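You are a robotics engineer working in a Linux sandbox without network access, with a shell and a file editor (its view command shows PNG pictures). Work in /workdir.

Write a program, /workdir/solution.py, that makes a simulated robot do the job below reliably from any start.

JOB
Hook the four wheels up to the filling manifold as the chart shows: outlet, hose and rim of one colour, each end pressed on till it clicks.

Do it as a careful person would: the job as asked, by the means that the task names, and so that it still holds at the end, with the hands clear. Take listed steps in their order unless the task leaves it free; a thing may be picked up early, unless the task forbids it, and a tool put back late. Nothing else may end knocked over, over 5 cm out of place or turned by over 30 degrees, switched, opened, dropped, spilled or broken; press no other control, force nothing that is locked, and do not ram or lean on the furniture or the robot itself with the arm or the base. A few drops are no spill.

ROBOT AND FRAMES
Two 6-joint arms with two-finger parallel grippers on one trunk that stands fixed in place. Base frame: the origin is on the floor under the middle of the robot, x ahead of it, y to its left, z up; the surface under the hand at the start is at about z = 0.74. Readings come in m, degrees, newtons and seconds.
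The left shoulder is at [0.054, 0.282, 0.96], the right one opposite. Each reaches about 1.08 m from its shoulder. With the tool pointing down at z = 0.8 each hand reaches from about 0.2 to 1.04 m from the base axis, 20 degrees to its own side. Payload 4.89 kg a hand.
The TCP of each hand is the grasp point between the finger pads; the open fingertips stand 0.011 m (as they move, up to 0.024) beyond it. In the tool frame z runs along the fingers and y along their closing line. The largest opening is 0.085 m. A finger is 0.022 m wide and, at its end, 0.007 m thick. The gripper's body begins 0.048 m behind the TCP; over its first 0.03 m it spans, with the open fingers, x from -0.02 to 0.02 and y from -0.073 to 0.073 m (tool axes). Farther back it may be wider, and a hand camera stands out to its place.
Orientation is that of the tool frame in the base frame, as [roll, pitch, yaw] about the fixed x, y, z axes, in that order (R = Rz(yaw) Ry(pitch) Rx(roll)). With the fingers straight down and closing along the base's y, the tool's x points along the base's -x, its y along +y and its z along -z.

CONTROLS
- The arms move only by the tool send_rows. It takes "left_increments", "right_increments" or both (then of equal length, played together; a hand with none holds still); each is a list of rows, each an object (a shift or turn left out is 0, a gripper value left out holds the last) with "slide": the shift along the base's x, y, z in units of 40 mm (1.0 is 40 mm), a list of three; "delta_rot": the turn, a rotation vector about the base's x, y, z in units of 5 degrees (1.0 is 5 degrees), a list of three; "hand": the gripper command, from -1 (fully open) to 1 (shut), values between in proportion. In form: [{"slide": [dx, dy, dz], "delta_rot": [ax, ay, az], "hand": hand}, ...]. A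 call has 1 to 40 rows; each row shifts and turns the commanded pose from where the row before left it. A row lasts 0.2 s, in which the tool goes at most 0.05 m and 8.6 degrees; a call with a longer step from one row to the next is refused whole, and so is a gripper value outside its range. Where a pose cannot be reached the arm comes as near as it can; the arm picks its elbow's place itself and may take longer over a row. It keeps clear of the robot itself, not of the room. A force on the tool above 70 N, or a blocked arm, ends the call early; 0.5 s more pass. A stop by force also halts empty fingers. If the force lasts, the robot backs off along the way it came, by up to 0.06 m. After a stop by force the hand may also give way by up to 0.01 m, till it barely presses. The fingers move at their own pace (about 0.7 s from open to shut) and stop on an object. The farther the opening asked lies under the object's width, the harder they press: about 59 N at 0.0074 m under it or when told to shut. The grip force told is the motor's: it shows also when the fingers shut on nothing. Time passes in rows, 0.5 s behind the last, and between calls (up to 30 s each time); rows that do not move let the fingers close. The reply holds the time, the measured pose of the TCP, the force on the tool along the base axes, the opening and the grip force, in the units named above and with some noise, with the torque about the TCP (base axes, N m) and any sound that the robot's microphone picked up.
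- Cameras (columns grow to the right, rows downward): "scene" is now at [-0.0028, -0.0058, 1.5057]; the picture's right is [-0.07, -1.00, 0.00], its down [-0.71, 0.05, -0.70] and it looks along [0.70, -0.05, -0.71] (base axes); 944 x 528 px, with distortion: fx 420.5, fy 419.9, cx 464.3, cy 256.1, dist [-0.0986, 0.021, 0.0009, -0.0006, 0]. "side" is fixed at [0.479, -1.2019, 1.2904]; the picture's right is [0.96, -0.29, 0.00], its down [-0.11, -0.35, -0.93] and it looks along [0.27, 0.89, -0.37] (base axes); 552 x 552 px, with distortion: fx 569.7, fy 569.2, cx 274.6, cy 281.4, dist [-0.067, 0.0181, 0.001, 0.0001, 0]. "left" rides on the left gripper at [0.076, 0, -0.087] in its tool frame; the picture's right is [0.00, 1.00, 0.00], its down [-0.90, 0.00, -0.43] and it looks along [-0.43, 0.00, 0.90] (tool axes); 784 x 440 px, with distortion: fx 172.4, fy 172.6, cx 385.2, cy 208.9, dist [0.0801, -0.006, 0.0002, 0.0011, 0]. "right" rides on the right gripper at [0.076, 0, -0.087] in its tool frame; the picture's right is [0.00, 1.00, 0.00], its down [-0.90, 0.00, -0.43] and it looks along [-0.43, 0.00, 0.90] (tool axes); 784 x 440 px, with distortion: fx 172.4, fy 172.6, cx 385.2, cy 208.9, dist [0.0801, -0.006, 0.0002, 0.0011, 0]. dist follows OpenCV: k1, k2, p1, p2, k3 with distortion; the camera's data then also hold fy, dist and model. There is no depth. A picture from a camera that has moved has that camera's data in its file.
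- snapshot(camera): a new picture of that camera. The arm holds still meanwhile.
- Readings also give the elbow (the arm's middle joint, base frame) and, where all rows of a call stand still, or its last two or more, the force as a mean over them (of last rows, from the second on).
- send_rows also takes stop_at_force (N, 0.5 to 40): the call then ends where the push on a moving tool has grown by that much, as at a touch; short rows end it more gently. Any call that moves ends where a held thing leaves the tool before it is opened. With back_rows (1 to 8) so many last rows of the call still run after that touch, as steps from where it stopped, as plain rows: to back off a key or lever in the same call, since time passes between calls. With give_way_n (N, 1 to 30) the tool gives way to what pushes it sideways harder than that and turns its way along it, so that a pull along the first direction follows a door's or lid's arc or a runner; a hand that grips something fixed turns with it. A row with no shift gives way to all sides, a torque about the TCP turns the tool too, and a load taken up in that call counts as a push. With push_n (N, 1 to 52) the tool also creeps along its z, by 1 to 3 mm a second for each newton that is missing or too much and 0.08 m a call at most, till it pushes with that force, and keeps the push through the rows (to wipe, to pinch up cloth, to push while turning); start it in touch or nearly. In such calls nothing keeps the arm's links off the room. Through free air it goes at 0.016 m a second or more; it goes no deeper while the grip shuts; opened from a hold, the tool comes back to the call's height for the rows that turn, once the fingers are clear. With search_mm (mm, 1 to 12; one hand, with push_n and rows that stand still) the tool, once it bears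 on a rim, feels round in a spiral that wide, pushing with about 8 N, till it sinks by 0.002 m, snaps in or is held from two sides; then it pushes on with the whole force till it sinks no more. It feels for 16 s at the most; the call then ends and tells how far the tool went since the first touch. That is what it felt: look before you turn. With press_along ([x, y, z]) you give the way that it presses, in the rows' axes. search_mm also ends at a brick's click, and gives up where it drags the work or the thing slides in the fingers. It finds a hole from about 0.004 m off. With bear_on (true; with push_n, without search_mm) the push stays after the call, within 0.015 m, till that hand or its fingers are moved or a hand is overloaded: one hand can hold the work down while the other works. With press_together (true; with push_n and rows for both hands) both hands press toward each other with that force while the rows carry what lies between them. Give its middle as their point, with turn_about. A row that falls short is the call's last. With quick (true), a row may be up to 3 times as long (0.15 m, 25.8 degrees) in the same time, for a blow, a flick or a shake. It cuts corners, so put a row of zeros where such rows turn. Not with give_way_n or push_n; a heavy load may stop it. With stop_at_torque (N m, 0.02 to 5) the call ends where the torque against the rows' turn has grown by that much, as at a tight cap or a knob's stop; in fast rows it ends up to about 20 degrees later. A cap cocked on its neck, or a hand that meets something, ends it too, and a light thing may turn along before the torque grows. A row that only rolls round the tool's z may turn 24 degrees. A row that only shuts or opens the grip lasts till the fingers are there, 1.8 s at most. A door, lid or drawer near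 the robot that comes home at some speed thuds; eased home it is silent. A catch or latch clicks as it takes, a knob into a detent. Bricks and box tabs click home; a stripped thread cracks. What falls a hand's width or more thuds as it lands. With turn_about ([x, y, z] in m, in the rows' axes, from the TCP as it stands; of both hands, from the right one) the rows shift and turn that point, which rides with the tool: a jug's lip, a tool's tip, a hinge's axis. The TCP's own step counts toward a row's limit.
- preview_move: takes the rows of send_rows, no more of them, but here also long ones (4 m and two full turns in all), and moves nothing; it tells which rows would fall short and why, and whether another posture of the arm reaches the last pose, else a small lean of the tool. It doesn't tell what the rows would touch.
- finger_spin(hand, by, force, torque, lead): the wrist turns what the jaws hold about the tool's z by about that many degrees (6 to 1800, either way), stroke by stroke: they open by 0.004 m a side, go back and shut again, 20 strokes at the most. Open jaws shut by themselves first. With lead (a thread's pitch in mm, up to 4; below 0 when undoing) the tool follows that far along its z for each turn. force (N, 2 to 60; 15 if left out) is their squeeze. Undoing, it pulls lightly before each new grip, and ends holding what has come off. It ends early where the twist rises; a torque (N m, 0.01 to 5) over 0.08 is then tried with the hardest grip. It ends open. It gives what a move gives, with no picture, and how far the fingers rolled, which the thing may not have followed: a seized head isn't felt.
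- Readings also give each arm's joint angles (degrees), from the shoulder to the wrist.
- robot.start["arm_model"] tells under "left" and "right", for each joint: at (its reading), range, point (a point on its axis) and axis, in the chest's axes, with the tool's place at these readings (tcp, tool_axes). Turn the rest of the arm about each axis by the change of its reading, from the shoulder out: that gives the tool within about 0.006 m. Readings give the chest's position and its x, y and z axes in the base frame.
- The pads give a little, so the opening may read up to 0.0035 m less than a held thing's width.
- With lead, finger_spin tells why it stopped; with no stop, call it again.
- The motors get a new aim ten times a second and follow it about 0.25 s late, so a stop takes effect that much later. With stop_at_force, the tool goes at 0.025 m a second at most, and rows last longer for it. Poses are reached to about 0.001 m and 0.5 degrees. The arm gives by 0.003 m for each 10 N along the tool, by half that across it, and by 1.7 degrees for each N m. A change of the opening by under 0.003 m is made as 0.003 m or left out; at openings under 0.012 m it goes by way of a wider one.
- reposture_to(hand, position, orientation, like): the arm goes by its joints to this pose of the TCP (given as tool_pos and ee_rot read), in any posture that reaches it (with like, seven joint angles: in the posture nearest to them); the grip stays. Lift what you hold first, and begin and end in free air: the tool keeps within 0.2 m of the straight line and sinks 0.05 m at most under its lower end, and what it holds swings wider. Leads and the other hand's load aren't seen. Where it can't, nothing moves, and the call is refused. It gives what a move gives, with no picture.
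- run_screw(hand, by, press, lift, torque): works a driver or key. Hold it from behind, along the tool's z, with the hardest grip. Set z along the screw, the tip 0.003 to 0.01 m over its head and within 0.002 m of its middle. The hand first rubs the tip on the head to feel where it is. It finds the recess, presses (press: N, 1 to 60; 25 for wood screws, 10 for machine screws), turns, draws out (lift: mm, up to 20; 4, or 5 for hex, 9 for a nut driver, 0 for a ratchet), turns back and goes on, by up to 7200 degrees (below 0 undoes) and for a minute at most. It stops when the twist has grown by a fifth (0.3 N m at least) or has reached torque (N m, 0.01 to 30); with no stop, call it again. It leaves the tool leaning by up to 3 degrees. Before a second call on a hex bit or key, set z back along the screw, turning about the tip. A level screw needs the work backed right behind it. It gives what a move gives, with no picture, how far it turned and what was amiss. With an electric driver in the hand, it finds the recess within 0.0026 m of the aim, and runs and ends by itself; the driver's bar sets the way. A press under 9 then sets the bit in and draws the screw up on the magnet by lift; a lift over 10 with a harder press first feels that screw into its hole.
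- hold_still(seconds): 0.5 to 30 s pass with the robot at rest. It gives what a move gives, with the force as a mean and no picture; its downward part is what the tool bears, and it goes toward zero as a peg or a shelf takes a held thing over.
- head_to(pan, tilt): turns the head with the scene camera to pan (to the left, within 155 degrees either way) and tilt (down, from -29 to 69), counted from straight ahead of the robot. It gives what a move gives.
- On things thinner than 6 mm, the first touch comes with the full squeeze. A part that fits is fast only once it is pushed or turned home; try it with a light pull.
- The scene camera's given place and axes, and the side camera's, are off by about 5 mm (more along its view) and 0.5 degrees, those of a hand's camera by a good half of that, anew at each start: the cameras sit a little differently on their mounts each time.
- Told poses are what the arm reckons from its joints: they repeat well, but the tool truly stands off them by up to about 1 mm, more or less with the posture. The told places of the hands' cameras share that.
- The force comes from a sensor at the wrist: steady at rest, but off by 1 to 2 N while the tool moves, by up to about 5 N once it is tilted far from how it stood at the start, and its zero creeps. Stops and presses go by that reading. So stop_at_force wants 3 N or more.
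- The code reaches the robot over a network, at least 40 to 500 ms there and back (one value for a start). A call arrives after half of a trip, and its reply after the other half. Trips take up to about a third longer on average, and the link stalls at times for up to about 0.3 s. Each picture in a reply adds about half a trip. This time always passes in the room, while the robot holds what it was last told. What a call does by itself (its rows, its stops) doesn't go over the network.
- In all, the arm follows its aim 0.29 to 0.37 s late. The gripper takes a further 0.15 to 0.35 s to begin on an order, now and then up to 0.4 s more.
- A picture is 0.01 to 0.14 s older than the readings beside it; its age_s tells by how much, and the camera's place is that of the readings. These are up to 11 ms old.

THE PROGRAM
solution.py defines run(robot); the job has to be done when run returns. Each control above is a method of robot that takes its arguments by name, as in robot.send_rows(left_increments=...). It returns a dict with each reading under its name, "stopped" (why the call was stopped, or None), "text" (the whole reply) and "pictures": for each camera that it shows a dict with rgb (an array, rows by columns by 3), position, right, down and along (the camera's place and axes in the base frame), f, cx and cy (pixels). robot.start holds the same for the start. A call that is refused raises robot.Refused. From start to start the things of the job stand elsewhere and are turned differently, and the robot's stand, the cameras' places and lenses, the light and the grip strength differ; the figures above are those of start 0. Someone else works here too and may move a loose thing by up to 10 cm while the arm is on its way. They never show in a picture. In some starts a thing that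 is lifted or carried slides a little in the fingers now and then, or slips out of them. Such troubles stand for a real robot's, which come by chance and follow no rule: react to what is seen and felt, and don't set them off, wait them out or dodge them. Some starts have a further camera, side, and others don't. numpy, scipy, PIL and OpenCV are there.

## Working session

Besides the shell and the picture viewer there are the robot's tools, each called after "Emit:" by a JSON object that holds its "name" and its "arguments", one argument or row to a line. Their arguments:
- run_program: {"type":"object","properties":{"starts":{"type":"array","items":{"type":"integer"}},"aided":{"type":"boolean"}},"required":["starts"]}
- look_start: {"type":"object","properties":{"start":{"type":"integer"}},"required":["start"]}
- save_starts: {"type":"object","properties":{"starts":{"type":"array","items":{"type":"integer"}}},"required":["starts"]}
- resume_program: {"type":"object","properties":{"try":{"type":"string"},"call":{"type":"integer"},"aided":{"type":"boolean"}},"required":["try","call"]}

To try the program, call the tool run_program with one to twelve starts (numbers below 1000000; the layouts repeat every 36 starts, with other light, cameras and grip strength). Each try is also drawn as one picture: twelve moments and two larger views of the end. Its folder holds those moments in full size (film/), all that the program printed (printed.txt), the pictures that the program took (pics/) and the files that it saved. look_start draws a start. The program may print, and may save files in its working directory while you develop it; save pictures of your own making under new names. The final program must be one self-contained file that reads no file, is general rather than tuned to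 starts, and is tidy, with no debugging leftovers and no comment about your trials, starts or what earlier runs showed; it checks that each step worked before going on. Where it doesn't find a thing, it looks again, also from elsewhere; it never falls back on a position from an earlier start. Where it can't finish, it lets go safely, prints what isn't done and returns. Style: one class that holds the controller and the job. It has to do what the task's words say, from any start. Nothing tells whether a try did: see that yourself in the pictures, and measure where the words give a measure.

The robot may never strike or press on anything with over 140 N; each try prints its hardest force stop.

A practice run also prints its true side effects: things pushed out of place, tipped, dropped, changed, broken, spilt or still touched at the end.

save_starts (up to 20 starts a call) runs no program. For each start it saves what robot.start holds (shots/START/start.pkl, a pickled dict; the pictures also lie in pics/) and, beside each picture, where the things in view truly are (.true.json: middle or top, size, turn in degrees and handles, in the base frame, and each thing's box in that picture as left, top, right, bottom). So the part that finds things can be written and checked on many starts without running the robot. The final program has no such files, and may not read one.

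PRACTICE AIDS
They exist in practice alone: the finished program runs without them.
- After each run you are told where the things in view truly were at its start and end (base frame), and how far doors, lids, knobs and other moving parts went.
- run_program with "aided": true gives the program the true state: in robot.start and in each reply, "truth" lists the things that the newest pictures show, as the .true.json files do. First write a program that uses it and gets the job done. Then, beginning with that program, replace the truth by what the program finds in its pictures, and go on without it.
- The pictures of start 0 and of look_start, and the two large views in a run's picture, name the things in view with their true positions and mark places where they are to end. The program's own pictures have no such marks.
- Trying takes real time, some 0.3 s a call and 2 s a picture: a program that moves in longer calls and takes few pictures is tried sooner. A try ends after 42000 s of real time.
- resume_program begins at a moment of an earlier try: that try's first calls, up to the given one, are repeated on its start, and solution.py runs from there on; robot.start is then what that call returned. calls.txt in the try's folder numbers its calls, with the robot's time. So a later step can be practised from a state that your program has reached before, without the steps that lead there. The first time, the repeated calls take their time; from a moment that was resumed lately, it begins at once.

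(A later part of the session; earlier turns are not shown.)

View /workdir/tmp/o.png

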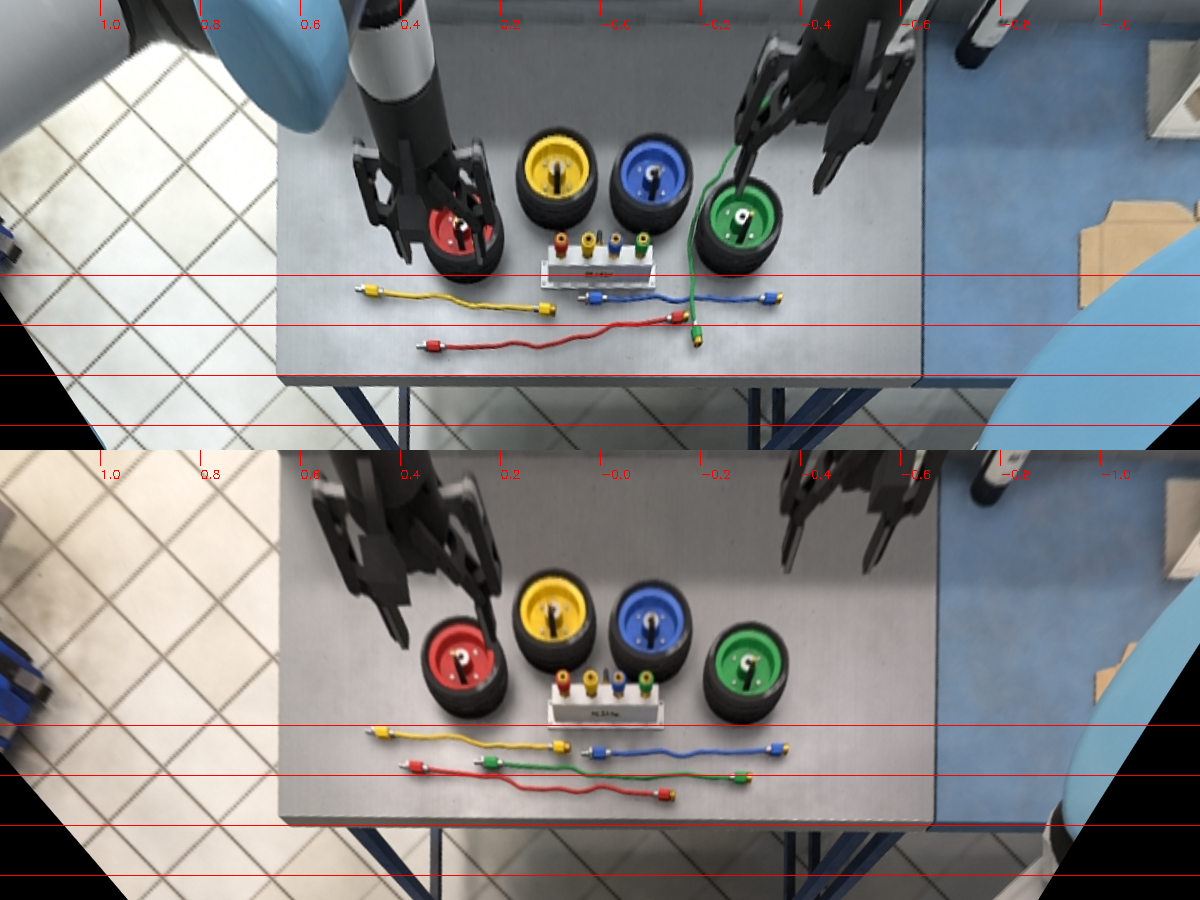

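```bash
cd /workdir && wc -l src/* && cat src/a_head* src/d_arm*
```

```text
  155 src/a_head.py
  179 src/b_vision.py
  110 src/c_find.py
  270 src/c_find2.py
   64 src/d_arm.py
  396 src/e_plan.py
  410 src/f_job.py
 1584 total
"""Hooks four wheels up to a filling manifold: outlet, hose and rim of one colour.

The hand cameras find the outlets, the valves and the hose ends by fitting their known shapes to
pictures from several places. Each end is taken with the tool leaning against its axis, stood
upright over its socket and pressed on until it is heard to snap.
"""
from collections import Counter
from functools import lru_cache
from itertools import permutations, product
from types import SimpleNamespace as Record

import cv2
import numpy as np
from scipy.ndimage import gaussian_filter1d, map_coordinates
from scipy.optimize import least_squares
from scipy.sparse.csgraph import connected_components, dijkstra, minimum_spanning_tree
from scipy.spatial import cKDTree
from scipy.spatial.transform import Rotation

UP = np.array([0.0, 0.0, 1.0])
DOWN = -UP
SIDE = {"left": 1, "right": -1}

# Paint: hue in degrees, hue tolerance as a slope, chroma of the pure paint.
PAINT = {"red": (1, 0.25, 0.60), "yellow": (47, 0.22, 0.62), "green": (138, 0.25, 0.50), "blue": (222, 0.11, 0.54)}

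# Sizes of the work, in metres.
TABLE = 0.74
TYRE_RADIUS, TYRE_TOP = 0.081, TABLE + 0.046
RIM_RADIUS, RIM_TOP = 0.060, TABLE + 0.042
VALVE_OFFSET, VALVE_TOP = 0.034, TABLE + 0.078
STEM_LENGTH = 0.056
OUTLET_PITCH, OUTLET_TOP = 0.05, TABLE + 0.068
GRIP_WIDTH, FERRULE_WIDTH, HOSE_WIDTH = 0.018, 0.0104, 0.007

# Hose ends, along their axis from the middle of the coloured grip: parts as (from, to, radius,
# material), the tip, the shoulder between grip and ferrule, and the grip's height once it is seated.
FITTING = {
    "plug": Record(tip=0.0355, shoulder=-0.0125, seated=OUTLET_TOP + 0.0205, parts=[
        (-0.032, -0.023, 0.0038, "paint"), (-0.023, -0.0125, 0.0052, "steel"), (-0.0125, 0.0125, 0.0092, "paint"),
        (0.0125, 0.0205, 0.0083, "steel"), (0.0205, 0.0355, 0.0036, "steel")]),
    "chuck": Record(tip=0.0225, shoulder=-0.0105, seated=VALVE_TOP + 0.013, parts=[
        (-0.03, -0.021, 0.0038, "paint"), (-0.021, -0.0105, 0.0052, "steel"), (-0.0105, 0.0105, 0.0092, "paint"),
        (0.0105, 0.022, 0.0085, "brass")]),
}
ENDS = list(product(PAINT, FITTING))
INNER_HOSE, OUTER_HOSE = 0.30, 0.44

CARRY = TABLE + 0.165
GOOD_FIT = 0.45
APPROACH = 0.055
OPEN, LET_GO = 0.085, 0.032
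ROW_SHIFT, ROW_TURN = 0.035, 8.0

# The hand camera as built, in the tool frame: its place and its right, down and along axes.
CAMERA_PLACE = np.array([0.0757, 0.0, -0.0862])
CAMERA_AXES = np.array([[0, 1, 0], [-0.9027, 0, -0.4303], [-0.4303, 0, 0.9027]])

# Straight edges of the open gripper's outline on its +y side, in the tool frame.
GRIPPER_EDGES = np.array([
    [[0.00778, 0.04354, 0.01196], [0.0081, 0.04946, 0.01183]],
    [[-0.00638, 0.04298, 0.01178], [0.00586, 0.04308, 0.01202]],
    [[-0.01325, 0.04381, -0.0227], [-0.01355, 0.04411, 0.00785]],
    [[0.0181, 0.02117, -0.05858], [0.01787, 0.03015, -0.0481]],
    [[0.00801, 0.00914, -0.04697], [0.00794, 0.01521, -0.04693]],
    [[0.00486, 0.00182, -0.04693], [0.00758, 0.00732, -0.04695]],
    [[0.00838, 0.05089, 0.01009], [0.00842, 0.0509, 0.00493]],
])


# ---------------------------------------------------------------- geometry

def unit(v):
    v = np.asarray(v, float)
    return v / max(np.linalg.norm(v), 1e-12)


def level(azimuth):
    """The horizontal unit vector at an azimuth in degrees."""
    return np.array([np.cos(np.radians(azimuth)), np.sin(np.radians(azimuth)), 0.0])


def azimuth_of(v):
    return np.degrees(np.arctan2(v[1], v[0]))


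def wrap(angle):
    return (angle + 180) % 360 - 180


def turn(axis, degrees):
    return Rotation.from_rotvec(unit(axis) * np.radians(degrees)).as_matrix()


def frame(z, toward_x):
    """The rotation with this z axis whose x axis lies as near as it can to toward_x."""
    z = unit(z)
    x = unit(toward_x - z * (z @ toward_x))
    return np.column_stack([x, np.cross(z, x), z])


def across(axis):
    """Two unit vectors square to the axis; the first is the one that points most upward."""
    return frame(axis, UP if abs(axis[2]) < 0.999 else level(0)).T[:2]


def at_height(point, z):
    return np.array([point[0], point[1], z])


CIRCLE = np.column_stack([np.cos(np.arange(16) * np.pi / 8), np.sin(np.arange(16) * np.pi / 8)])
DIRECTIONS = np.array([np.sqrt(1 - z * z) * level(137.508 * i) + z * UP for i, z in enumerate(np.linspace(-1, 1, 500))])


def cone(origin, axis, start, end, radius, end_radius=None):
    """Points on both end circles of a round part."""
    ring = 1.013 * CIRCLE @ across(axis)
    return np.vstack([origin + axis * start + ring * radius, origin + axis * end + ring * (end_radius or radius)])


def finger_reach(opening):
    """How far the fingertips stand beyond the TCP."""
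    return 0.024 - 0.013 * (max(opening - 0.01, 0) / 0.075) ** 2


def gripper_blocks(opening):
    """The gripper as blocks in the tool frame, each (z, x from, x to, y from, y to) at both its ends."""
    w, tip = opening / 2, finger_reach(opening)
    knee = -0.068 - 0.6 * (0.024 - tip)
    finger = [
        [(tip, -0.011, 0.011, w, w + 0.007), (tip - 0.0375, -0.011, 0.011, w, w + 0.007)],
        [(tip - 0.007, -0.009, 0.009, w + 0.005, w + 0.012), (tip - 0.042, -0.011, 0.011, w + 0.005, w + 0.015)],
        [(tip - 0.041, -0.014, 0.014, w, w + 0.032), (knee, -0.014, 0.014, 0.03, 0.069 + 0.05 * w)],
        [(tip - 0.043, -0.0195, 0.0195, w, w + 0.014), (-0.062, -0.0195, 0.0195, 0.007, 0.03)],
        [(knee, -0.014, 0.014, 0.03, 0.069), (-0.095, -0.014, 0.014, 0.03, 0.045 + 0.5 * w)],
    ]
    mirrored = [[(z, x0, x1, -y1, -y0) for z, x0, x1, y0, y1 in block] for block in finger]
    return finger + mirrored + [
        [(-0.048, -0.014, 0.014, -0.022, 0.022), (-0.092, -0.022, 0.022, -0.04, 0.04)],
        [(-0.092, -0.036, 0.036, -0.036, 0.036), (-0.16, -0.036, 0.036, -0.036, 0.036)],
        [(-0.08, -0.061, -0.035, -0.019, 0.019), (-0.126, -0.061, -0.035, -0.019, 0.019)],
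        [(-0.08, 0.068, 0.092, -0.021, 0.021), (-0.12, 0.04, 0.102, -0.021, 0.021)],
    ]


def block_points(block, spacing):
    """A grid of points through a block."""
    ends = np.array(block)
    counts = [int(size / spacing) + 2 for size in
              (np.ptp(ends[:, 0]), np.max(ends[:, 2] - ends[:, 1]), np.max(ends[:, 4] - ends[:, 3]))]
    s, u, v = (g.ravel() for g in np.meshgrid(*(np.linspace(0, 1, n) for n in counts)))
    z, x0, x1, y0, y1 = (ends[0] + s[:, None] * (ends[1] - ends[0])).T
    return np.column_stack([x0 + u * (x1 - x0), y0 + v * (y1 - y0), z])



# ---------------------------------------------------------------- the arms

def leaning(azimuth, lean):
    """The tool pointing down with its camera looking toward an azimuth, leaning that way by some degrees."""
    return turn(UP, azimuth) @ turn((0, 1, 0), -lean) @ np.diag([-1.0, 1.0, -1.0])


def posture(hand, position, rotation):
    """The arm at a pose: its wrist angles, the middles of its wrist joints and the reach it has to spare."""
    side, z = SIDE[hand], rotation[:, 2]
    last = position - 0.2418 * z
    from_base = last - (0.06, 0.42 * side, 0.96)
    heading = azimuth_of(from_base) + side * np.degrees(np.arcsin(min(0.134 / np.hypot(*from_base[:2]), 1)))
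    ahead, left = level(heading), level(heading + 90)
    link = unit(np.cross(z, left))
    middle = last - 0.1 * link
    span = np.hypot((from_base - 0.1 * link) @ ahead, middle[2] - 0.96)
    angles = np.degrees([np.radians(heading), np.arctan2(link[2], link @ ahead), np.arcsin(z @ left),
                         np.arctan2(np.cross(link, rotation[:, 0]) @ z, -link @ rotation[:, 0])])
    return Record(angles=angles, joints=np.array([last, middle, middle + 0.127 * side * left]), spare=0.817 - span)


def wrist_rotation(angles):
    """The tool's rotation at the wrist angles that posture gives."""
    heading, pitch, sway, roll = angles
    return (Rotation.from_euler("ZYX", [heading, -pitch, sway], degrees=True).as_matrix()
            @ turn(UP, roll) @ np.diag([-1.0, 1.0, -1.0]))


def reachable(hand, position, rotation, spare=0.012):
    arm = posture(hand, position, rotation)
    _, pitch, sway, roll = np.abs(arm.angles)
    return arm.spare > spare and pitch < 95 and sway < 72 and roll < 168


def within_reach(hand, pose):
    """The pose, drawn in toward the shoulder as far as the arm's reach asks."""
    position, rotation = pose
    inward = unit(np.array([0.06, 0.42 * SIDE[hand], position[2]]) - position)
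    for _ in range(60):
        if posture(hand, position, rotation).spare > 0.014:
            break
        position = position + 0.01 * inward
    return position, rotation


def between(hand, start, end, step):
    """Poses from one to another, a row apart, with the wrist's joints turning evenly."""
    first, last = posture(hand, *start).angles, posture(hand, *end).angles
    count = 1 + int(max(np.linalg.norm(end[0] - start[0]) / step, np.abs(last - first).sum() / ROW_TURN))
    return [(start[0] + (end[0] - start[0]) * part, wrist_rotation(first + (last - first) * part))
            for part in np.arange(1, count + 1) / count]


def rows_through(poses):
    return [{"slide": ((p1 - p0) / 0.04).tolist(),
             "delta_rot": (Rotation.from_matrix(r1 @ r0.T).as_rotvec(degrees=True) / 5).tolist()}
            for (p0, r0), (p1, r1) in zip(poses, poses[1:])]


def grip_value(opening):
    return float(np.interp(opening, [0, 0.0195, 0.0405, OPEN], [1, 0.55, 0.05, -1]))
```

```bash
cd /workdir && cat src/e_plan*
```

```text
# ---------------------------------------------------------------- room for the gripper

@lru_cache
def gripper_points(opening):
    return np.vstack([block_points(block, 0.009) for block in gripper_blocks(opening)])


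def placed(pose, points):
    return pose[0] + points @ pose[1].T


def moved(pose, offset):
    return pose[0] + offset, pose[1]


def count_inside(blocks, poses, points, margin=0.005):
    """How many of the points lie in or close to some blocks of the tool, in any of some poses."""
    x, y, z = np.array([(points - position) @ rotation for position, rotation in poses]).T
    inside = np.zeros(x.shape, bool)
    for one, other in np.array(blocks):
        part = np.clip((z - one[0]) / (other[0] - one[0]), 0, 1)
        near_z, x0, x1, y0, y1 = (start + part * (end - start) for start, end in zip(one, other))
        inside |= np.max([np.abs(z - near_z), x0 - x, x - x1, y0 - y, y - y1], 0) < margin
    return inside.any(1).sum()


def room_of(scene, poses, opening):
    """The least gap between the gripper in some poses and the things that do not give way."""
    return clearance(scene, np.vstack([placed(pose, gripper_points(opening)) for pose in poses])).min()


def other_hoses(scene, colour):
    """Points on the hoses of the other colours and on their loose ends."""
    points = [cloud for paint, cloud in scene.hoses.items() if paint != colour]
    points += [cone(fit.middle, fit.axis, start, end, radius - 0.003)[::4] for fit in scene.ends.values()
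               if fit.colour != colour for start, end, radius, _ in FITTING[fit.kind].parts]
    return np.vstack(points)


def can_reach(scene, hand, poses):
    """Whether an arm gets to all these poses with its wrist clear of the table and the work."""
    if not all(reachable(hand, *pose) for pose in poses):
        return False
    joints = np.vstack([posture(hand, *pose).joints for pose in poses])
    return min(clearance(scene, joints).min(), joints[:, 2].min() - TABLE) > 0.08


def holding(held, place, azimuth, dip=90):
    """The tool's pose with the held end at a place, its tip dipping by some degrees, its hose toward an azimuth."""
    cos, sin = np.cos(np.radians(dip)), np.sin(np.radians(dip))
    rotation = (frame(sin * DOWN - cos * level(azimuth), cos * DOWN + sin * level(azimuth))
                @ frame(held.axis, np.array([0, 0, 1.0])).T)
    return place - rotation @ held.middle, rotation


def facing(pose):
    """The azimuth toward which a pose leads the hose of a held end."""
    return azimuth_of(np.cross(DOWN, pose[1][:, 1]))


def in_tool(pose, fit):
    return Record(middle=(fit.middle - pose[0]) @ pose[1], axis=fit.axis @ pose[1])


def grasps_of(scene, fit):
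    """The ways to take a hose end, the fingers slanting so that its tip stands free, or else a piece of hose."""
    slants, least_depth = ((90, 65, 45), 0.002) if fit.kind == "hose" else ((45, 55, 65, 75), 0.0055)
    own = scene.hoses[fit.colour]
    soft = np.vstack([other_hoses(scene, fit.colour), own[np.linalg.norm(own - fit.middle, axis=1) > 0.045]])
    soft = soft[np.linalg.norm((soft - fit.middle)[:, :2], axis=1) < 0.2]
    up, sideways = across(fit.axis)
    options = []
    for slant, roll in product(slants, range(-180, 180, 12)):
        inward = -np.cos(np.radians(roll)) * up - np.sin(np.radians(roll)) * sideways
        rotation = frame(np.cos(np.radians(slant)) * fit.axis + np.sin(np.radians(slant)) * inward, fit.axis)
        corner = fit.middle + fit.axis * min(0, 0.016 - 0.022 * np.sin(np.radians(slant)))
        touching = corner - rotation @ (-0.011, 0, finger_reach(GRIP_WIDTH)), rotation
        for opening in (0.036, 0.027):
            lowest = min(placed(touching, gripper_points(width))[:, 2].min() for width in (opening, GRIP_WIDTH))
            depth = min(0.012, (lowest - TABLE - 0.0012) / max(-inward[2], 0.05))
            if depth < least_depth or inward[2] > 0.3:
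                continue
            pose = moved(touching, inward * depth)
            way_in = [moved(pose, -inward * back) for back in (0, 0.012, 0.03, APPROACH)]
            room = room_of(scene, way_in[::2], opening)
            if room < 0.002:
                continue
            way_in += [moved(way_in[-1], rise * UP) for rise in (0.03, 0.07, 0.11, 0.15)]
            tip = finger_reach(opening)
            jaws = [[(z, -0.011, 0.011, -opening / 2 - 0.008, opening / 2 + 0.008) for z in (tip, tip - 0.035)]]
            cost = (0.05 * abs(slant - slants[0]) + 400 * max(least_depth + 0.002 - depth, 0) + 0.6 * (opening < 0.03)
                    + 300 * max(0.008 - room, 0) + 0.5 * (1 + rotation[2, 2]) + 0.003 * abs(roll)
                    + 0.5 * count_inside(jaws, [pose], soft, 0.0035)
                    + 0.1 * count_inside(gripper_blocks(opening), way_in, soft))
            options.append(Record(pose=pose, inward=inward, opening=opening, slant=slant, cost=cost,
                                  held=in_tool(pose, fit)))
    return options


def best_grasp(scene, hand, grasps, luck):
    """The cheapest of some grasps that a hand can reach. Luck adds to each cost, so that a second try differs."""
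    for grasp in sorted(grasps, key=lambda grasp: grasp.cost + luck()):
        if can_reach(scene, hand, [grasp.pose, moved(grasp.pose, -APPROACH * grasp.inward)]):
            return grasp
    return None


def seatings_of(scene, fit, held, opening=LET_GO):
    """The azimuths from which a held end can be pressed on and left again, with what each costs."""
    place, soft = seated_middle(scene, fit.colour, fit.kind), other_hoses(scene, fit.colour)
    options = []
    for azimuth in range(-130, 131, 10):
        pose = holding(held, place, azimuth)
        way = [pose, moved(pose, 0.035 * UP), moved(pose, 0.075 * UP), moved(pose, 0.015 * UP - 0.04 * level(azimuth))]
        room = room_of(scene, way[::3], opening)
        if room > 0.002:
            cost = 300 * max(0.005 - room, 0) + 0.08 * count_inside(gripper_blocks(opening), way, soft)
            options.append(Record(azimuth=azimuth, place=place, way=way, cost=cost))
    return options


# ---------------------------------------------------------------- leading a hose

def hose_length(scene, colour):
    outer = np.linalg.norm(scene.sockets[colour, "plug"] - scene.manifold.middle) > OUTLET_PITCH
    return OUTER_HOSE if outer else INNER_HOSE


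def anchor_of(scene, colour):
    """The socket of the end that is on, for a hose that is begun; None for a loose one."""
    return next((scene.sockets[colour, kind] for kind in FITTING if (colour, kind) in scene.on), None)


def runs_from(points, place):
    """How far along a traced hose its points lie from the one nearest to a place."""
    gaps = np.linalg.norm(points[:, None] - points, axis=-1)
    links = np.maximum(gaps * (gaps < 0.02), minimum_spanning_tree(gaps).toarray())
    return dijkstra(links, directed=False, indices=np.linalg.norm(points - place, axis=1).argmin())


def far_end(scene, colour, place):
    points = np.vstack([scene.hoses[colour], place])
    return points[runs_from(points, place).argmax()]


def astray(scene, colour):
    """Whether a hose lies over or among the manifold and the wheels."""
    points = scene.hoses[colour]
    behind = (points - scene.manifold.middle) @ scene.manifold.front < 0.015
    return (behind & (clearance(scene, points * (1, 1, 0) + (TABLE + 0.03) * UP) < 0.005)).sum() > 5


def landing_cost(scene, colour, spot):
    """How ill a spot suits a hose's free end. It belongs on the open strip in front of the manifold."""
    spot = at_height(spot, TABLE + 0.01)
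    offset = spot - scene.manifold.middle
    before, room = offset @ scene.manifold.front, clearance(scene, spot)
    if not 0.02 < before < 0.18 or abs(offset @ scene.manifold.along) > 0.5 or room < 0.02:
        return np.inf
    gaps = [np.linalg.norm(fit.middle - spot) for fit in scene.ends.values() if fit.colour != colour]
    crowd = sum((np.linalg.norm(points - spot, axis=1) < 0.025).sum() for paint, points in scene.hoses.items() if paint != colour)
    return (50 * max(0.06 - room, 0) + 50 * max(before - 0.125, 0) + 0.04 * crowd
            + sum(30 * max(0.045 - gap, 0) for gap in gaps))


def span_of(link, height):
    """How far off on the table the free end of a taut hose lies when its other end is held at a height."""
    return np.sqrt(max(link ** 2 - (height - TABLE - 0.01) ** 2, 0))


def towed(scene, link, free, places):
    """Where a hose's free end comes to lie when the hose is led through some places, and what that way costs.

    It costs to draw the end over things, and to push the hose together or swing it round while its end lies.
    """
    path = np.vstack([np.linspace(start, end, 1 + int(np.linalg.norm(end - start) / 0.025), endpoint=False)
                      for start, end in zip(places, places[1:])] + [places[-1]])
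    track = []
    for place in path:
        offset = (free - place) * (1, 1, 0)
        offset *= min(1, span_of(link, place[2]) / (np.linalg.norm(offset) + 1e-9))
        free = at_height(place + offset, max(TABLE + 0.01, place[2] - link))
        track.append(free)
    track = np.array(track)
    chords = (track - path) / link
    flatness = np.linalg.norm(chords[:, :2], axis=1)
    caught = sum(clearance(scene, path + part * link * chords) < 0.005 for part in (0.7, 0.85, 1))
    snags = np.linalg.norm(np.diff(track[:, :2], axis=0), axis=1) @ (caught * flatness)[1:]
    pushed = np.maximum(-np.diff(np.linalg.norm(chords, axis=1)), 0).sum()
    swung = np.abs(wrap(np.diff(azimuth_of(chords.T)))) @ (np.minimum(flatness[1:], flatness[:-1]) > 0.15)
    return free, 10 * snags + 12 * pushed ** 2 + (swung / 90) ** 2


def hoisting(place, free, link):
    """Places that lift a hose from its near end until it hangs clear over where its free end lay."""
    top = at_height(free, TABLE + link + 0.06)
    return [at_height(top + np.cos(angle) * (place - top), place[2] + np.sin(angle) * (top[2] - place[2]))
            for angle in np.radians([22, 45, 68, 90])]


def lowering(landing, place, link):
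    """Places that set a hanging hose's free end down on a spot and lay the hose, taut, toward a place."""
    foot, toward = at_height(landing, TABLE + 0.01), unit((place - landing) * (1, 1, 0))
    angles = np.linspace(np.pi / 2, np.arcsin((place[2] - foot[2]) / link), 5)[:-1]
    return [foot + (link + 0.05) * UP] + [foot + link * (np.cos(angle) * toward + np.sin(angle) * UP) for angle in angles]


def sweeping(scene, anchor, start, end, radius, height):
    """Places that swing a hose round the end that is on, by the front, from one place toward another."""
    front = azimuth_of(scene.manifold.front)
    offsets = [(place - anchor)[:2] for place in (start, end)]
    polar = [(wrap(azimuth_of(offset) - front), min(np.linalg.norm(offset), radius)) for offset in offsets]
    return [at_height(anchor + distance * level(front + angle), height)
            for angle, distance in np.linspace(*polar, 2 + int(abs(polar[1][0] - polar[0][0]) / 25))[:-1]]


def turned_to(anchor, places, azimuths):
    """For each place the azimuth between two given ones that faces an anchor best, beginning with the first."""
    return [azimuths[0]] + [np.clip(azimuth_of(anchor - place), min(azimuths), max(azimuths)) for place in places[1:]]


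def way_of(places, azimuths, dips):
    """Places, each with an azimuth and a dip; those given run evenly from the first place to the last."""
    at = np.linspace(1, 0, len(places))[::-1]
    return list(zip(places, *(np.interp(at, np.linspace(0, 1, len(values)), values) for values in (azimuths, dips))))


def trails_of(scene, fit):
    """The ways for a hose's first end to its socket: dragging the hose along, or hanging it up and laying it anew."""
    colour, front = fit.colour, scene.manifold.front
    over, link = at_height(scene.sockets[colour, fit.kind], CARRY), hose_length(scene, colour) - 0.027
    free, span = far_end(scene, colour, fit.middle), span_of(link, CARRY)
    trails = [Record(lift=[at_height(fit.middle, CARRY - 0.04)], carry=[over + before * front], cost=before)
              for before in (0.09, 0.13, 0.17)]
    for landing in (over + span * level(azimuth) for azimuth in range(-180, 180, 6)):
        if np.isfinite(landing_cost(scene, colour, landing)):
            trails.append(Record(lift=hoisting(fit.middle, free, link), carry=lowering(landing, over, link), cost=2.5))
    soft = other_hoses(scene, colour)
    for trail in trails:
        trail.landing, cost = towed(scene, link, free, [fit.middle] + trail.lift + trail.carry + [over])
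        trail.azimuth = azimuth_of(trail.landing - over)
        slack = 1 - np.linalg.norm((trail.landing - over)[:2]) / span
        arch = np.linspace(over, trail.landing, 20)[1:15]
        trail.cost += (cost + landing_cost(scene, colour, trail.landing + 0.04 * slack * front)
                       + 100 * max(0.012 - clearance(scene, arch).min(), 0)
                       + 0.2 * (cKDTree(soft).query(arch)[0] < 0.015).sum())
    return [trail for trail in trails if np.isfinite(trail.cost)]


def layings_of(scene, piece, free):
    """The ways to lay a hose that is held by a piece out straight, with its free end in front of the manifold."""
    manifold, colour, length = scene.manifold, piece.colour, hose_length(scene, piece.colour)
    anchor, layings = anchor_of(scene, colour), []
    if anchor is not None:
        run = length + 0.03 - piece.beyond
        radius, height = (np.interp(run, (0.08, 0.15, 0.22, 0.28, 0.35, 0.5), values) for values in
                          ((0.04, 0.105, 0.15, 0.21, 0.28, 0.43), (0.16, 0.145, 0.08, 0.025, 0.014, 0.014)))
        for angle in range(-180, 180, 6):
            place = at_height(anchor + radius * level(angle), TABLE + height)
            sweep = sweeping(scene, anchor, piece.middle, place, 0.55 * run, min(CARRY + piece.beyond, CARRY + 0.4 * run))
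            cost = landing_cost(scene, colour, anchor + (length - 0.06) * level(angle))
            layings.append(Record(lift=sweep[:1], carry=sweep[1:], place=place, azimuth=wrap(angle + 180), cost=cost))
        return [laying for laying in layings if np.isfinite(laying.cost)]
    link = length - 0.015 - piece.beyond
    ends = np.array([fit.middle for fit in scene.ends.values() if fit.colour != colour]).reshape(-1, 3)
    for before, along, sign in product((0.08, 0.105, 0.13), np.arange(-0.42, 0.43, 0.06), (1, -1)):
        place = at_height(manifold.middle + before * manifold.front + along * manifold.along, TABLE + 0.014)
        toward = sign * manifold.along
        near_cost = landing_cost(scene, colour, place - piece.beyond * toward)
        low = CARRY - 0.04 + piece.beyond
        for lift, carry, cost in (([at_height(piece.middle, low)], [at_height(place + 0.15 * toward, low)], 0),
                                  (hoisting(piece.middle, free, link), lowering(place + (link + 0.07) * toward, place, link), 2)):
            if np.isfinite(near_cost):
                landing, towing = towed(scene, link, free, [piece.middle] + lift + carry + [place])
                line = np.linspace(place, landing + 0.07 * unit(landing - place), 20)
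                cost += (near_cost + towing + landing_cost(scene, colour, line[-1]) + 20 * (link - (landing - place) @ toward)
                         + 60 * np.maximum(0.035 - np.linalg.norm(line[:, None] - ends, axis=-1).min(0), 0).sum())
                layings.append(Record(lift=lift, carry=carry, place=place, azimuth=azimuth_of(toward), cost=cost))
    return [laying for laying in layings if np.isfinite(laying.cost)]


# ---------------------------------------------------------------- plans

def cheapest(scene, plans):
    """The plan that costs least once its ways are turned into poses that the arm can reach; None if there is none."""
    best = Record(cost=np.inf)
    for plan in sorted(plans, key=lambda plan: plan.cost)[:200]:
        if plan.cost >= best.cost:
            break
        wanted = [holding(plan.grasp.held, *step) for step in plan.lift + plan.carry]
        poses = [within_reach(plan.hand, pose) for pose in wanted]
        if can_reach(scene, plan.hand, poses) and room_of(scene, poses, GRIP_WIDTH) > 0:
            path = [pose for start, end in zip(poses, poses[1:] + [plan.goal]) for pose in between(plan.hand, start, end, 0.03)]
            plan.cost += (8 * sum(np.linalg.norm(pose[0] - aim[0]) for pose, aim in zip(poses, wanted))
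                          + 0.08 * count_inside(gripper_blocks(GRIP_WIDTH), path, other_hoses(scene, plan.fit.colour)))
            plan.lift, plan.carry = poses[:len(plan.lift)], poses[len(plan.lift):]
            best = min(best, plan, key=lambda plan: plan.cost)
    return best if np.isfinite(best.cost) else None


def press_plan(scene, fit, luck):
    """The cheapest way to bring a hose end to its socket."""
    grasps, anchor = grasps_of(scene, fit), anchor_of(scene, fit.colour)
    trails = trails_of(scene, fit) if anchor is None else []
    plans = []
    for hand, slant in product(SIDE, sorted({grasp.slant for grasp in grasps})):
        grasp = best_grasp(scene, hand, [grasp for grasp in grasps if grasp.slant == slant], luck)
        for seating in seatings_of(scene, fit, grasp.held) if grasp else []:
            if not can_reach(scene, hand, seating.way):
                continue
            azimuths, upright = (facing(grasp.pose), seating.azimuth), 90 - slant
            common = dict(hand=hand, fit=fit, grasp=grasp, seating=seating, goal=seating.way[2])
            cost = grasp.cost + seating.cost + luck() + 30 * max(0.04 - posture(hand, *seating.way[2]).spare, 0)
            for trail in trails:
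                plans.append(Record(**common, lift=way_of(trail.lift, azimuths[:1], [upright]), landing=trail.landing,
                                    carry=way_of(trail.carry, azimuths[1:], [upright, 70]),
                                    cost=cost + trail.cost + (wrap(seating.azimuth - trail.azimuth) / 45) ** 2))
            for before in (0, 0.08) if anchor is not None else ():
                via = at_height(seating.place + before * scene.manifold.front, CARRY)
                sweep = sweeping(scene, anchor, fit.middle, via, hose_length(scene, fit.colour) - 0.12, CARRY)
                plans.append(Record(**common, lift=way_of(sweep[:1], azimuths[:1], [70]), landing=anchor,
                                    carry=way_of(sweep[1:] + [via], turned_to(anchor, sweep, azimuths)[1:] + [azimuths[1]], [90]),
                                    cost=cost + before + 0.3 * (wrap(seating.azimuth - azimuth_of(anchor - seating.place)) / 45) ** 2))
    return cheapest(scene, plans)


def reseat_plan(scene, colour, kind, last_azimuth, luck):
    """The cheapest way to grip an end that stands in its socket by its ferrule, across the way it was last held.

    The pads then set it upright, and their lowest corners bear on its shoulder, so that it cannot slide.
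    """
    scene = Record(**{**vars(scene), "on": scene.on - {(colour, kind)}})
    fit, axis = Record(colour=colour, kind=kind), unit([1, 0, 1])
    held = Record(axis=axis, middle=(0.011, 0, finger_reach(FERRULE_WIDTH)) - FITTING[kind].shoulder * axis)
    arch = scene.hoses[colour]
    arch = arch[np.linalg.norm((arch - scene.sockets[colour, kind])[:, :2], axis=1) > 0.025]
    opening = 0.056 if kind == "chuck" else LET_GO
    plans = [Record(hand=hand, fit=fit, seating=seating, opening=opening,
                    cost=seating.cost + luck() + 4 * (level(seating.azimuth) @ level(last_azimuth)) ** 2
                    + 0.08 * count_inside(gripper_blocks(opening), seating.way, arch) - SIDE[hand] * seating.place[1])
             for hand, seating in product(SIDE, seatings_of(scene, fit, held, opening)) if can_reach(scene, hand, seating.way)]
    return min(plans, key=lambda plan: plan.cost, default=None)


def laying_plans(scene, hand, piece, grasp, layings):
    """Plans that lay a hose down in each of some ways, with one hand and one grasp."""
    plans, upright = [], 90 - grasp.slant
    for laying in layings:
        goal = holding(grasp.held, laying.place, laying.azimuth, 0)
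        if can_reach(scene, hand, [goal]) and room_of(scene, [goal], LET_GO) > 0.004:
            azimuths = facing(grasp.pose), laying.azimuth
            turning = azimuths if anchor_of(scene, piece.colour) is not None else azimuths[1:]
            plans.append(Record(hand=hand, fit=piece, grasp=grasp, seating=None, goal=goal,
                                lift=way_of(laying.lift, azimuths[:1], [upright]),
                                carry=way_of(laying.carry + [laying.place + 0.04 * UP], turning, [upright, upright, 0]),
                                cost=grasp.cost + laying.cost + 30 * piece.beyond + abs(azimuths[1] - azimuths[0]) / 360))
    return plans


def pieces_of(scene, colour):
    """Straight pieces of a hose that might be gripped. Each points to the nearest free end, some way beyond it."""
    points, anchor = scene.hoses[colour], anchor_of(scene, colour)
    if len(points) < 10:
        return []
    if anchor is None:
        one = far_end(scene, colour, points.mean(0))
        ways = [runs_from(points, end) for end in (one, far_end(scene, colour, one))]
        wanted = (0.06, 0.1, 0.16)
    else:
        ways = [hose_length(scene, colour) + 0.05 - runs_from(points, anchor + 0.02 * UP)]
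        wanted = np.arange(0.06, hose_length(scene, colour) - 0.07, 0.04)
    pieces = []
    for way, beyond in product(ways, wanted):
        near = np.abs(way - beyond) < 0.016
        if near.sum() >= 4 and np.ptp(points[near], axis=0).max() < 0.045:
            middle = points[near].mean(0)
            axis = unit((beyond - way[near]) @ (points[near] - middle))
            if middle[2] < TABLE + 0.008:
                middle, axis = at_height(middle, TABLE + HOSE_WIDTH / 2), unit(axis * (1, 1, 0))
            pieces.append(Record(colour=colour, kind="hose", middle=middle, axis=axis, beyond=beyond))
    return pieces


def shift_plan(scene, colour, luck):
    """The cheapest way to take a hose by a piece near its end and lay it out in front of the manifold."""
    plans = []
    for piece in pieces_of(scene, colour):
        grasps = grasps_of(scene, piece)
        chosen = {hand: best_grasp(scene, hand, grasps, luck) for hand in SIDE}
        if any(chosen.values()):
            layings = layings_of(scene, piece, far_end(scene, colour, piece.middle + piece.beyond * piece.axis))
            for laying in layings:
                laying.cost += luck()
            plans += [plan for hand, grasp in chosen.items() if grasp for plan in laying_plans(scene, hand, piece, grasp, layings)]
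    return cheapest(scene, plans)
```

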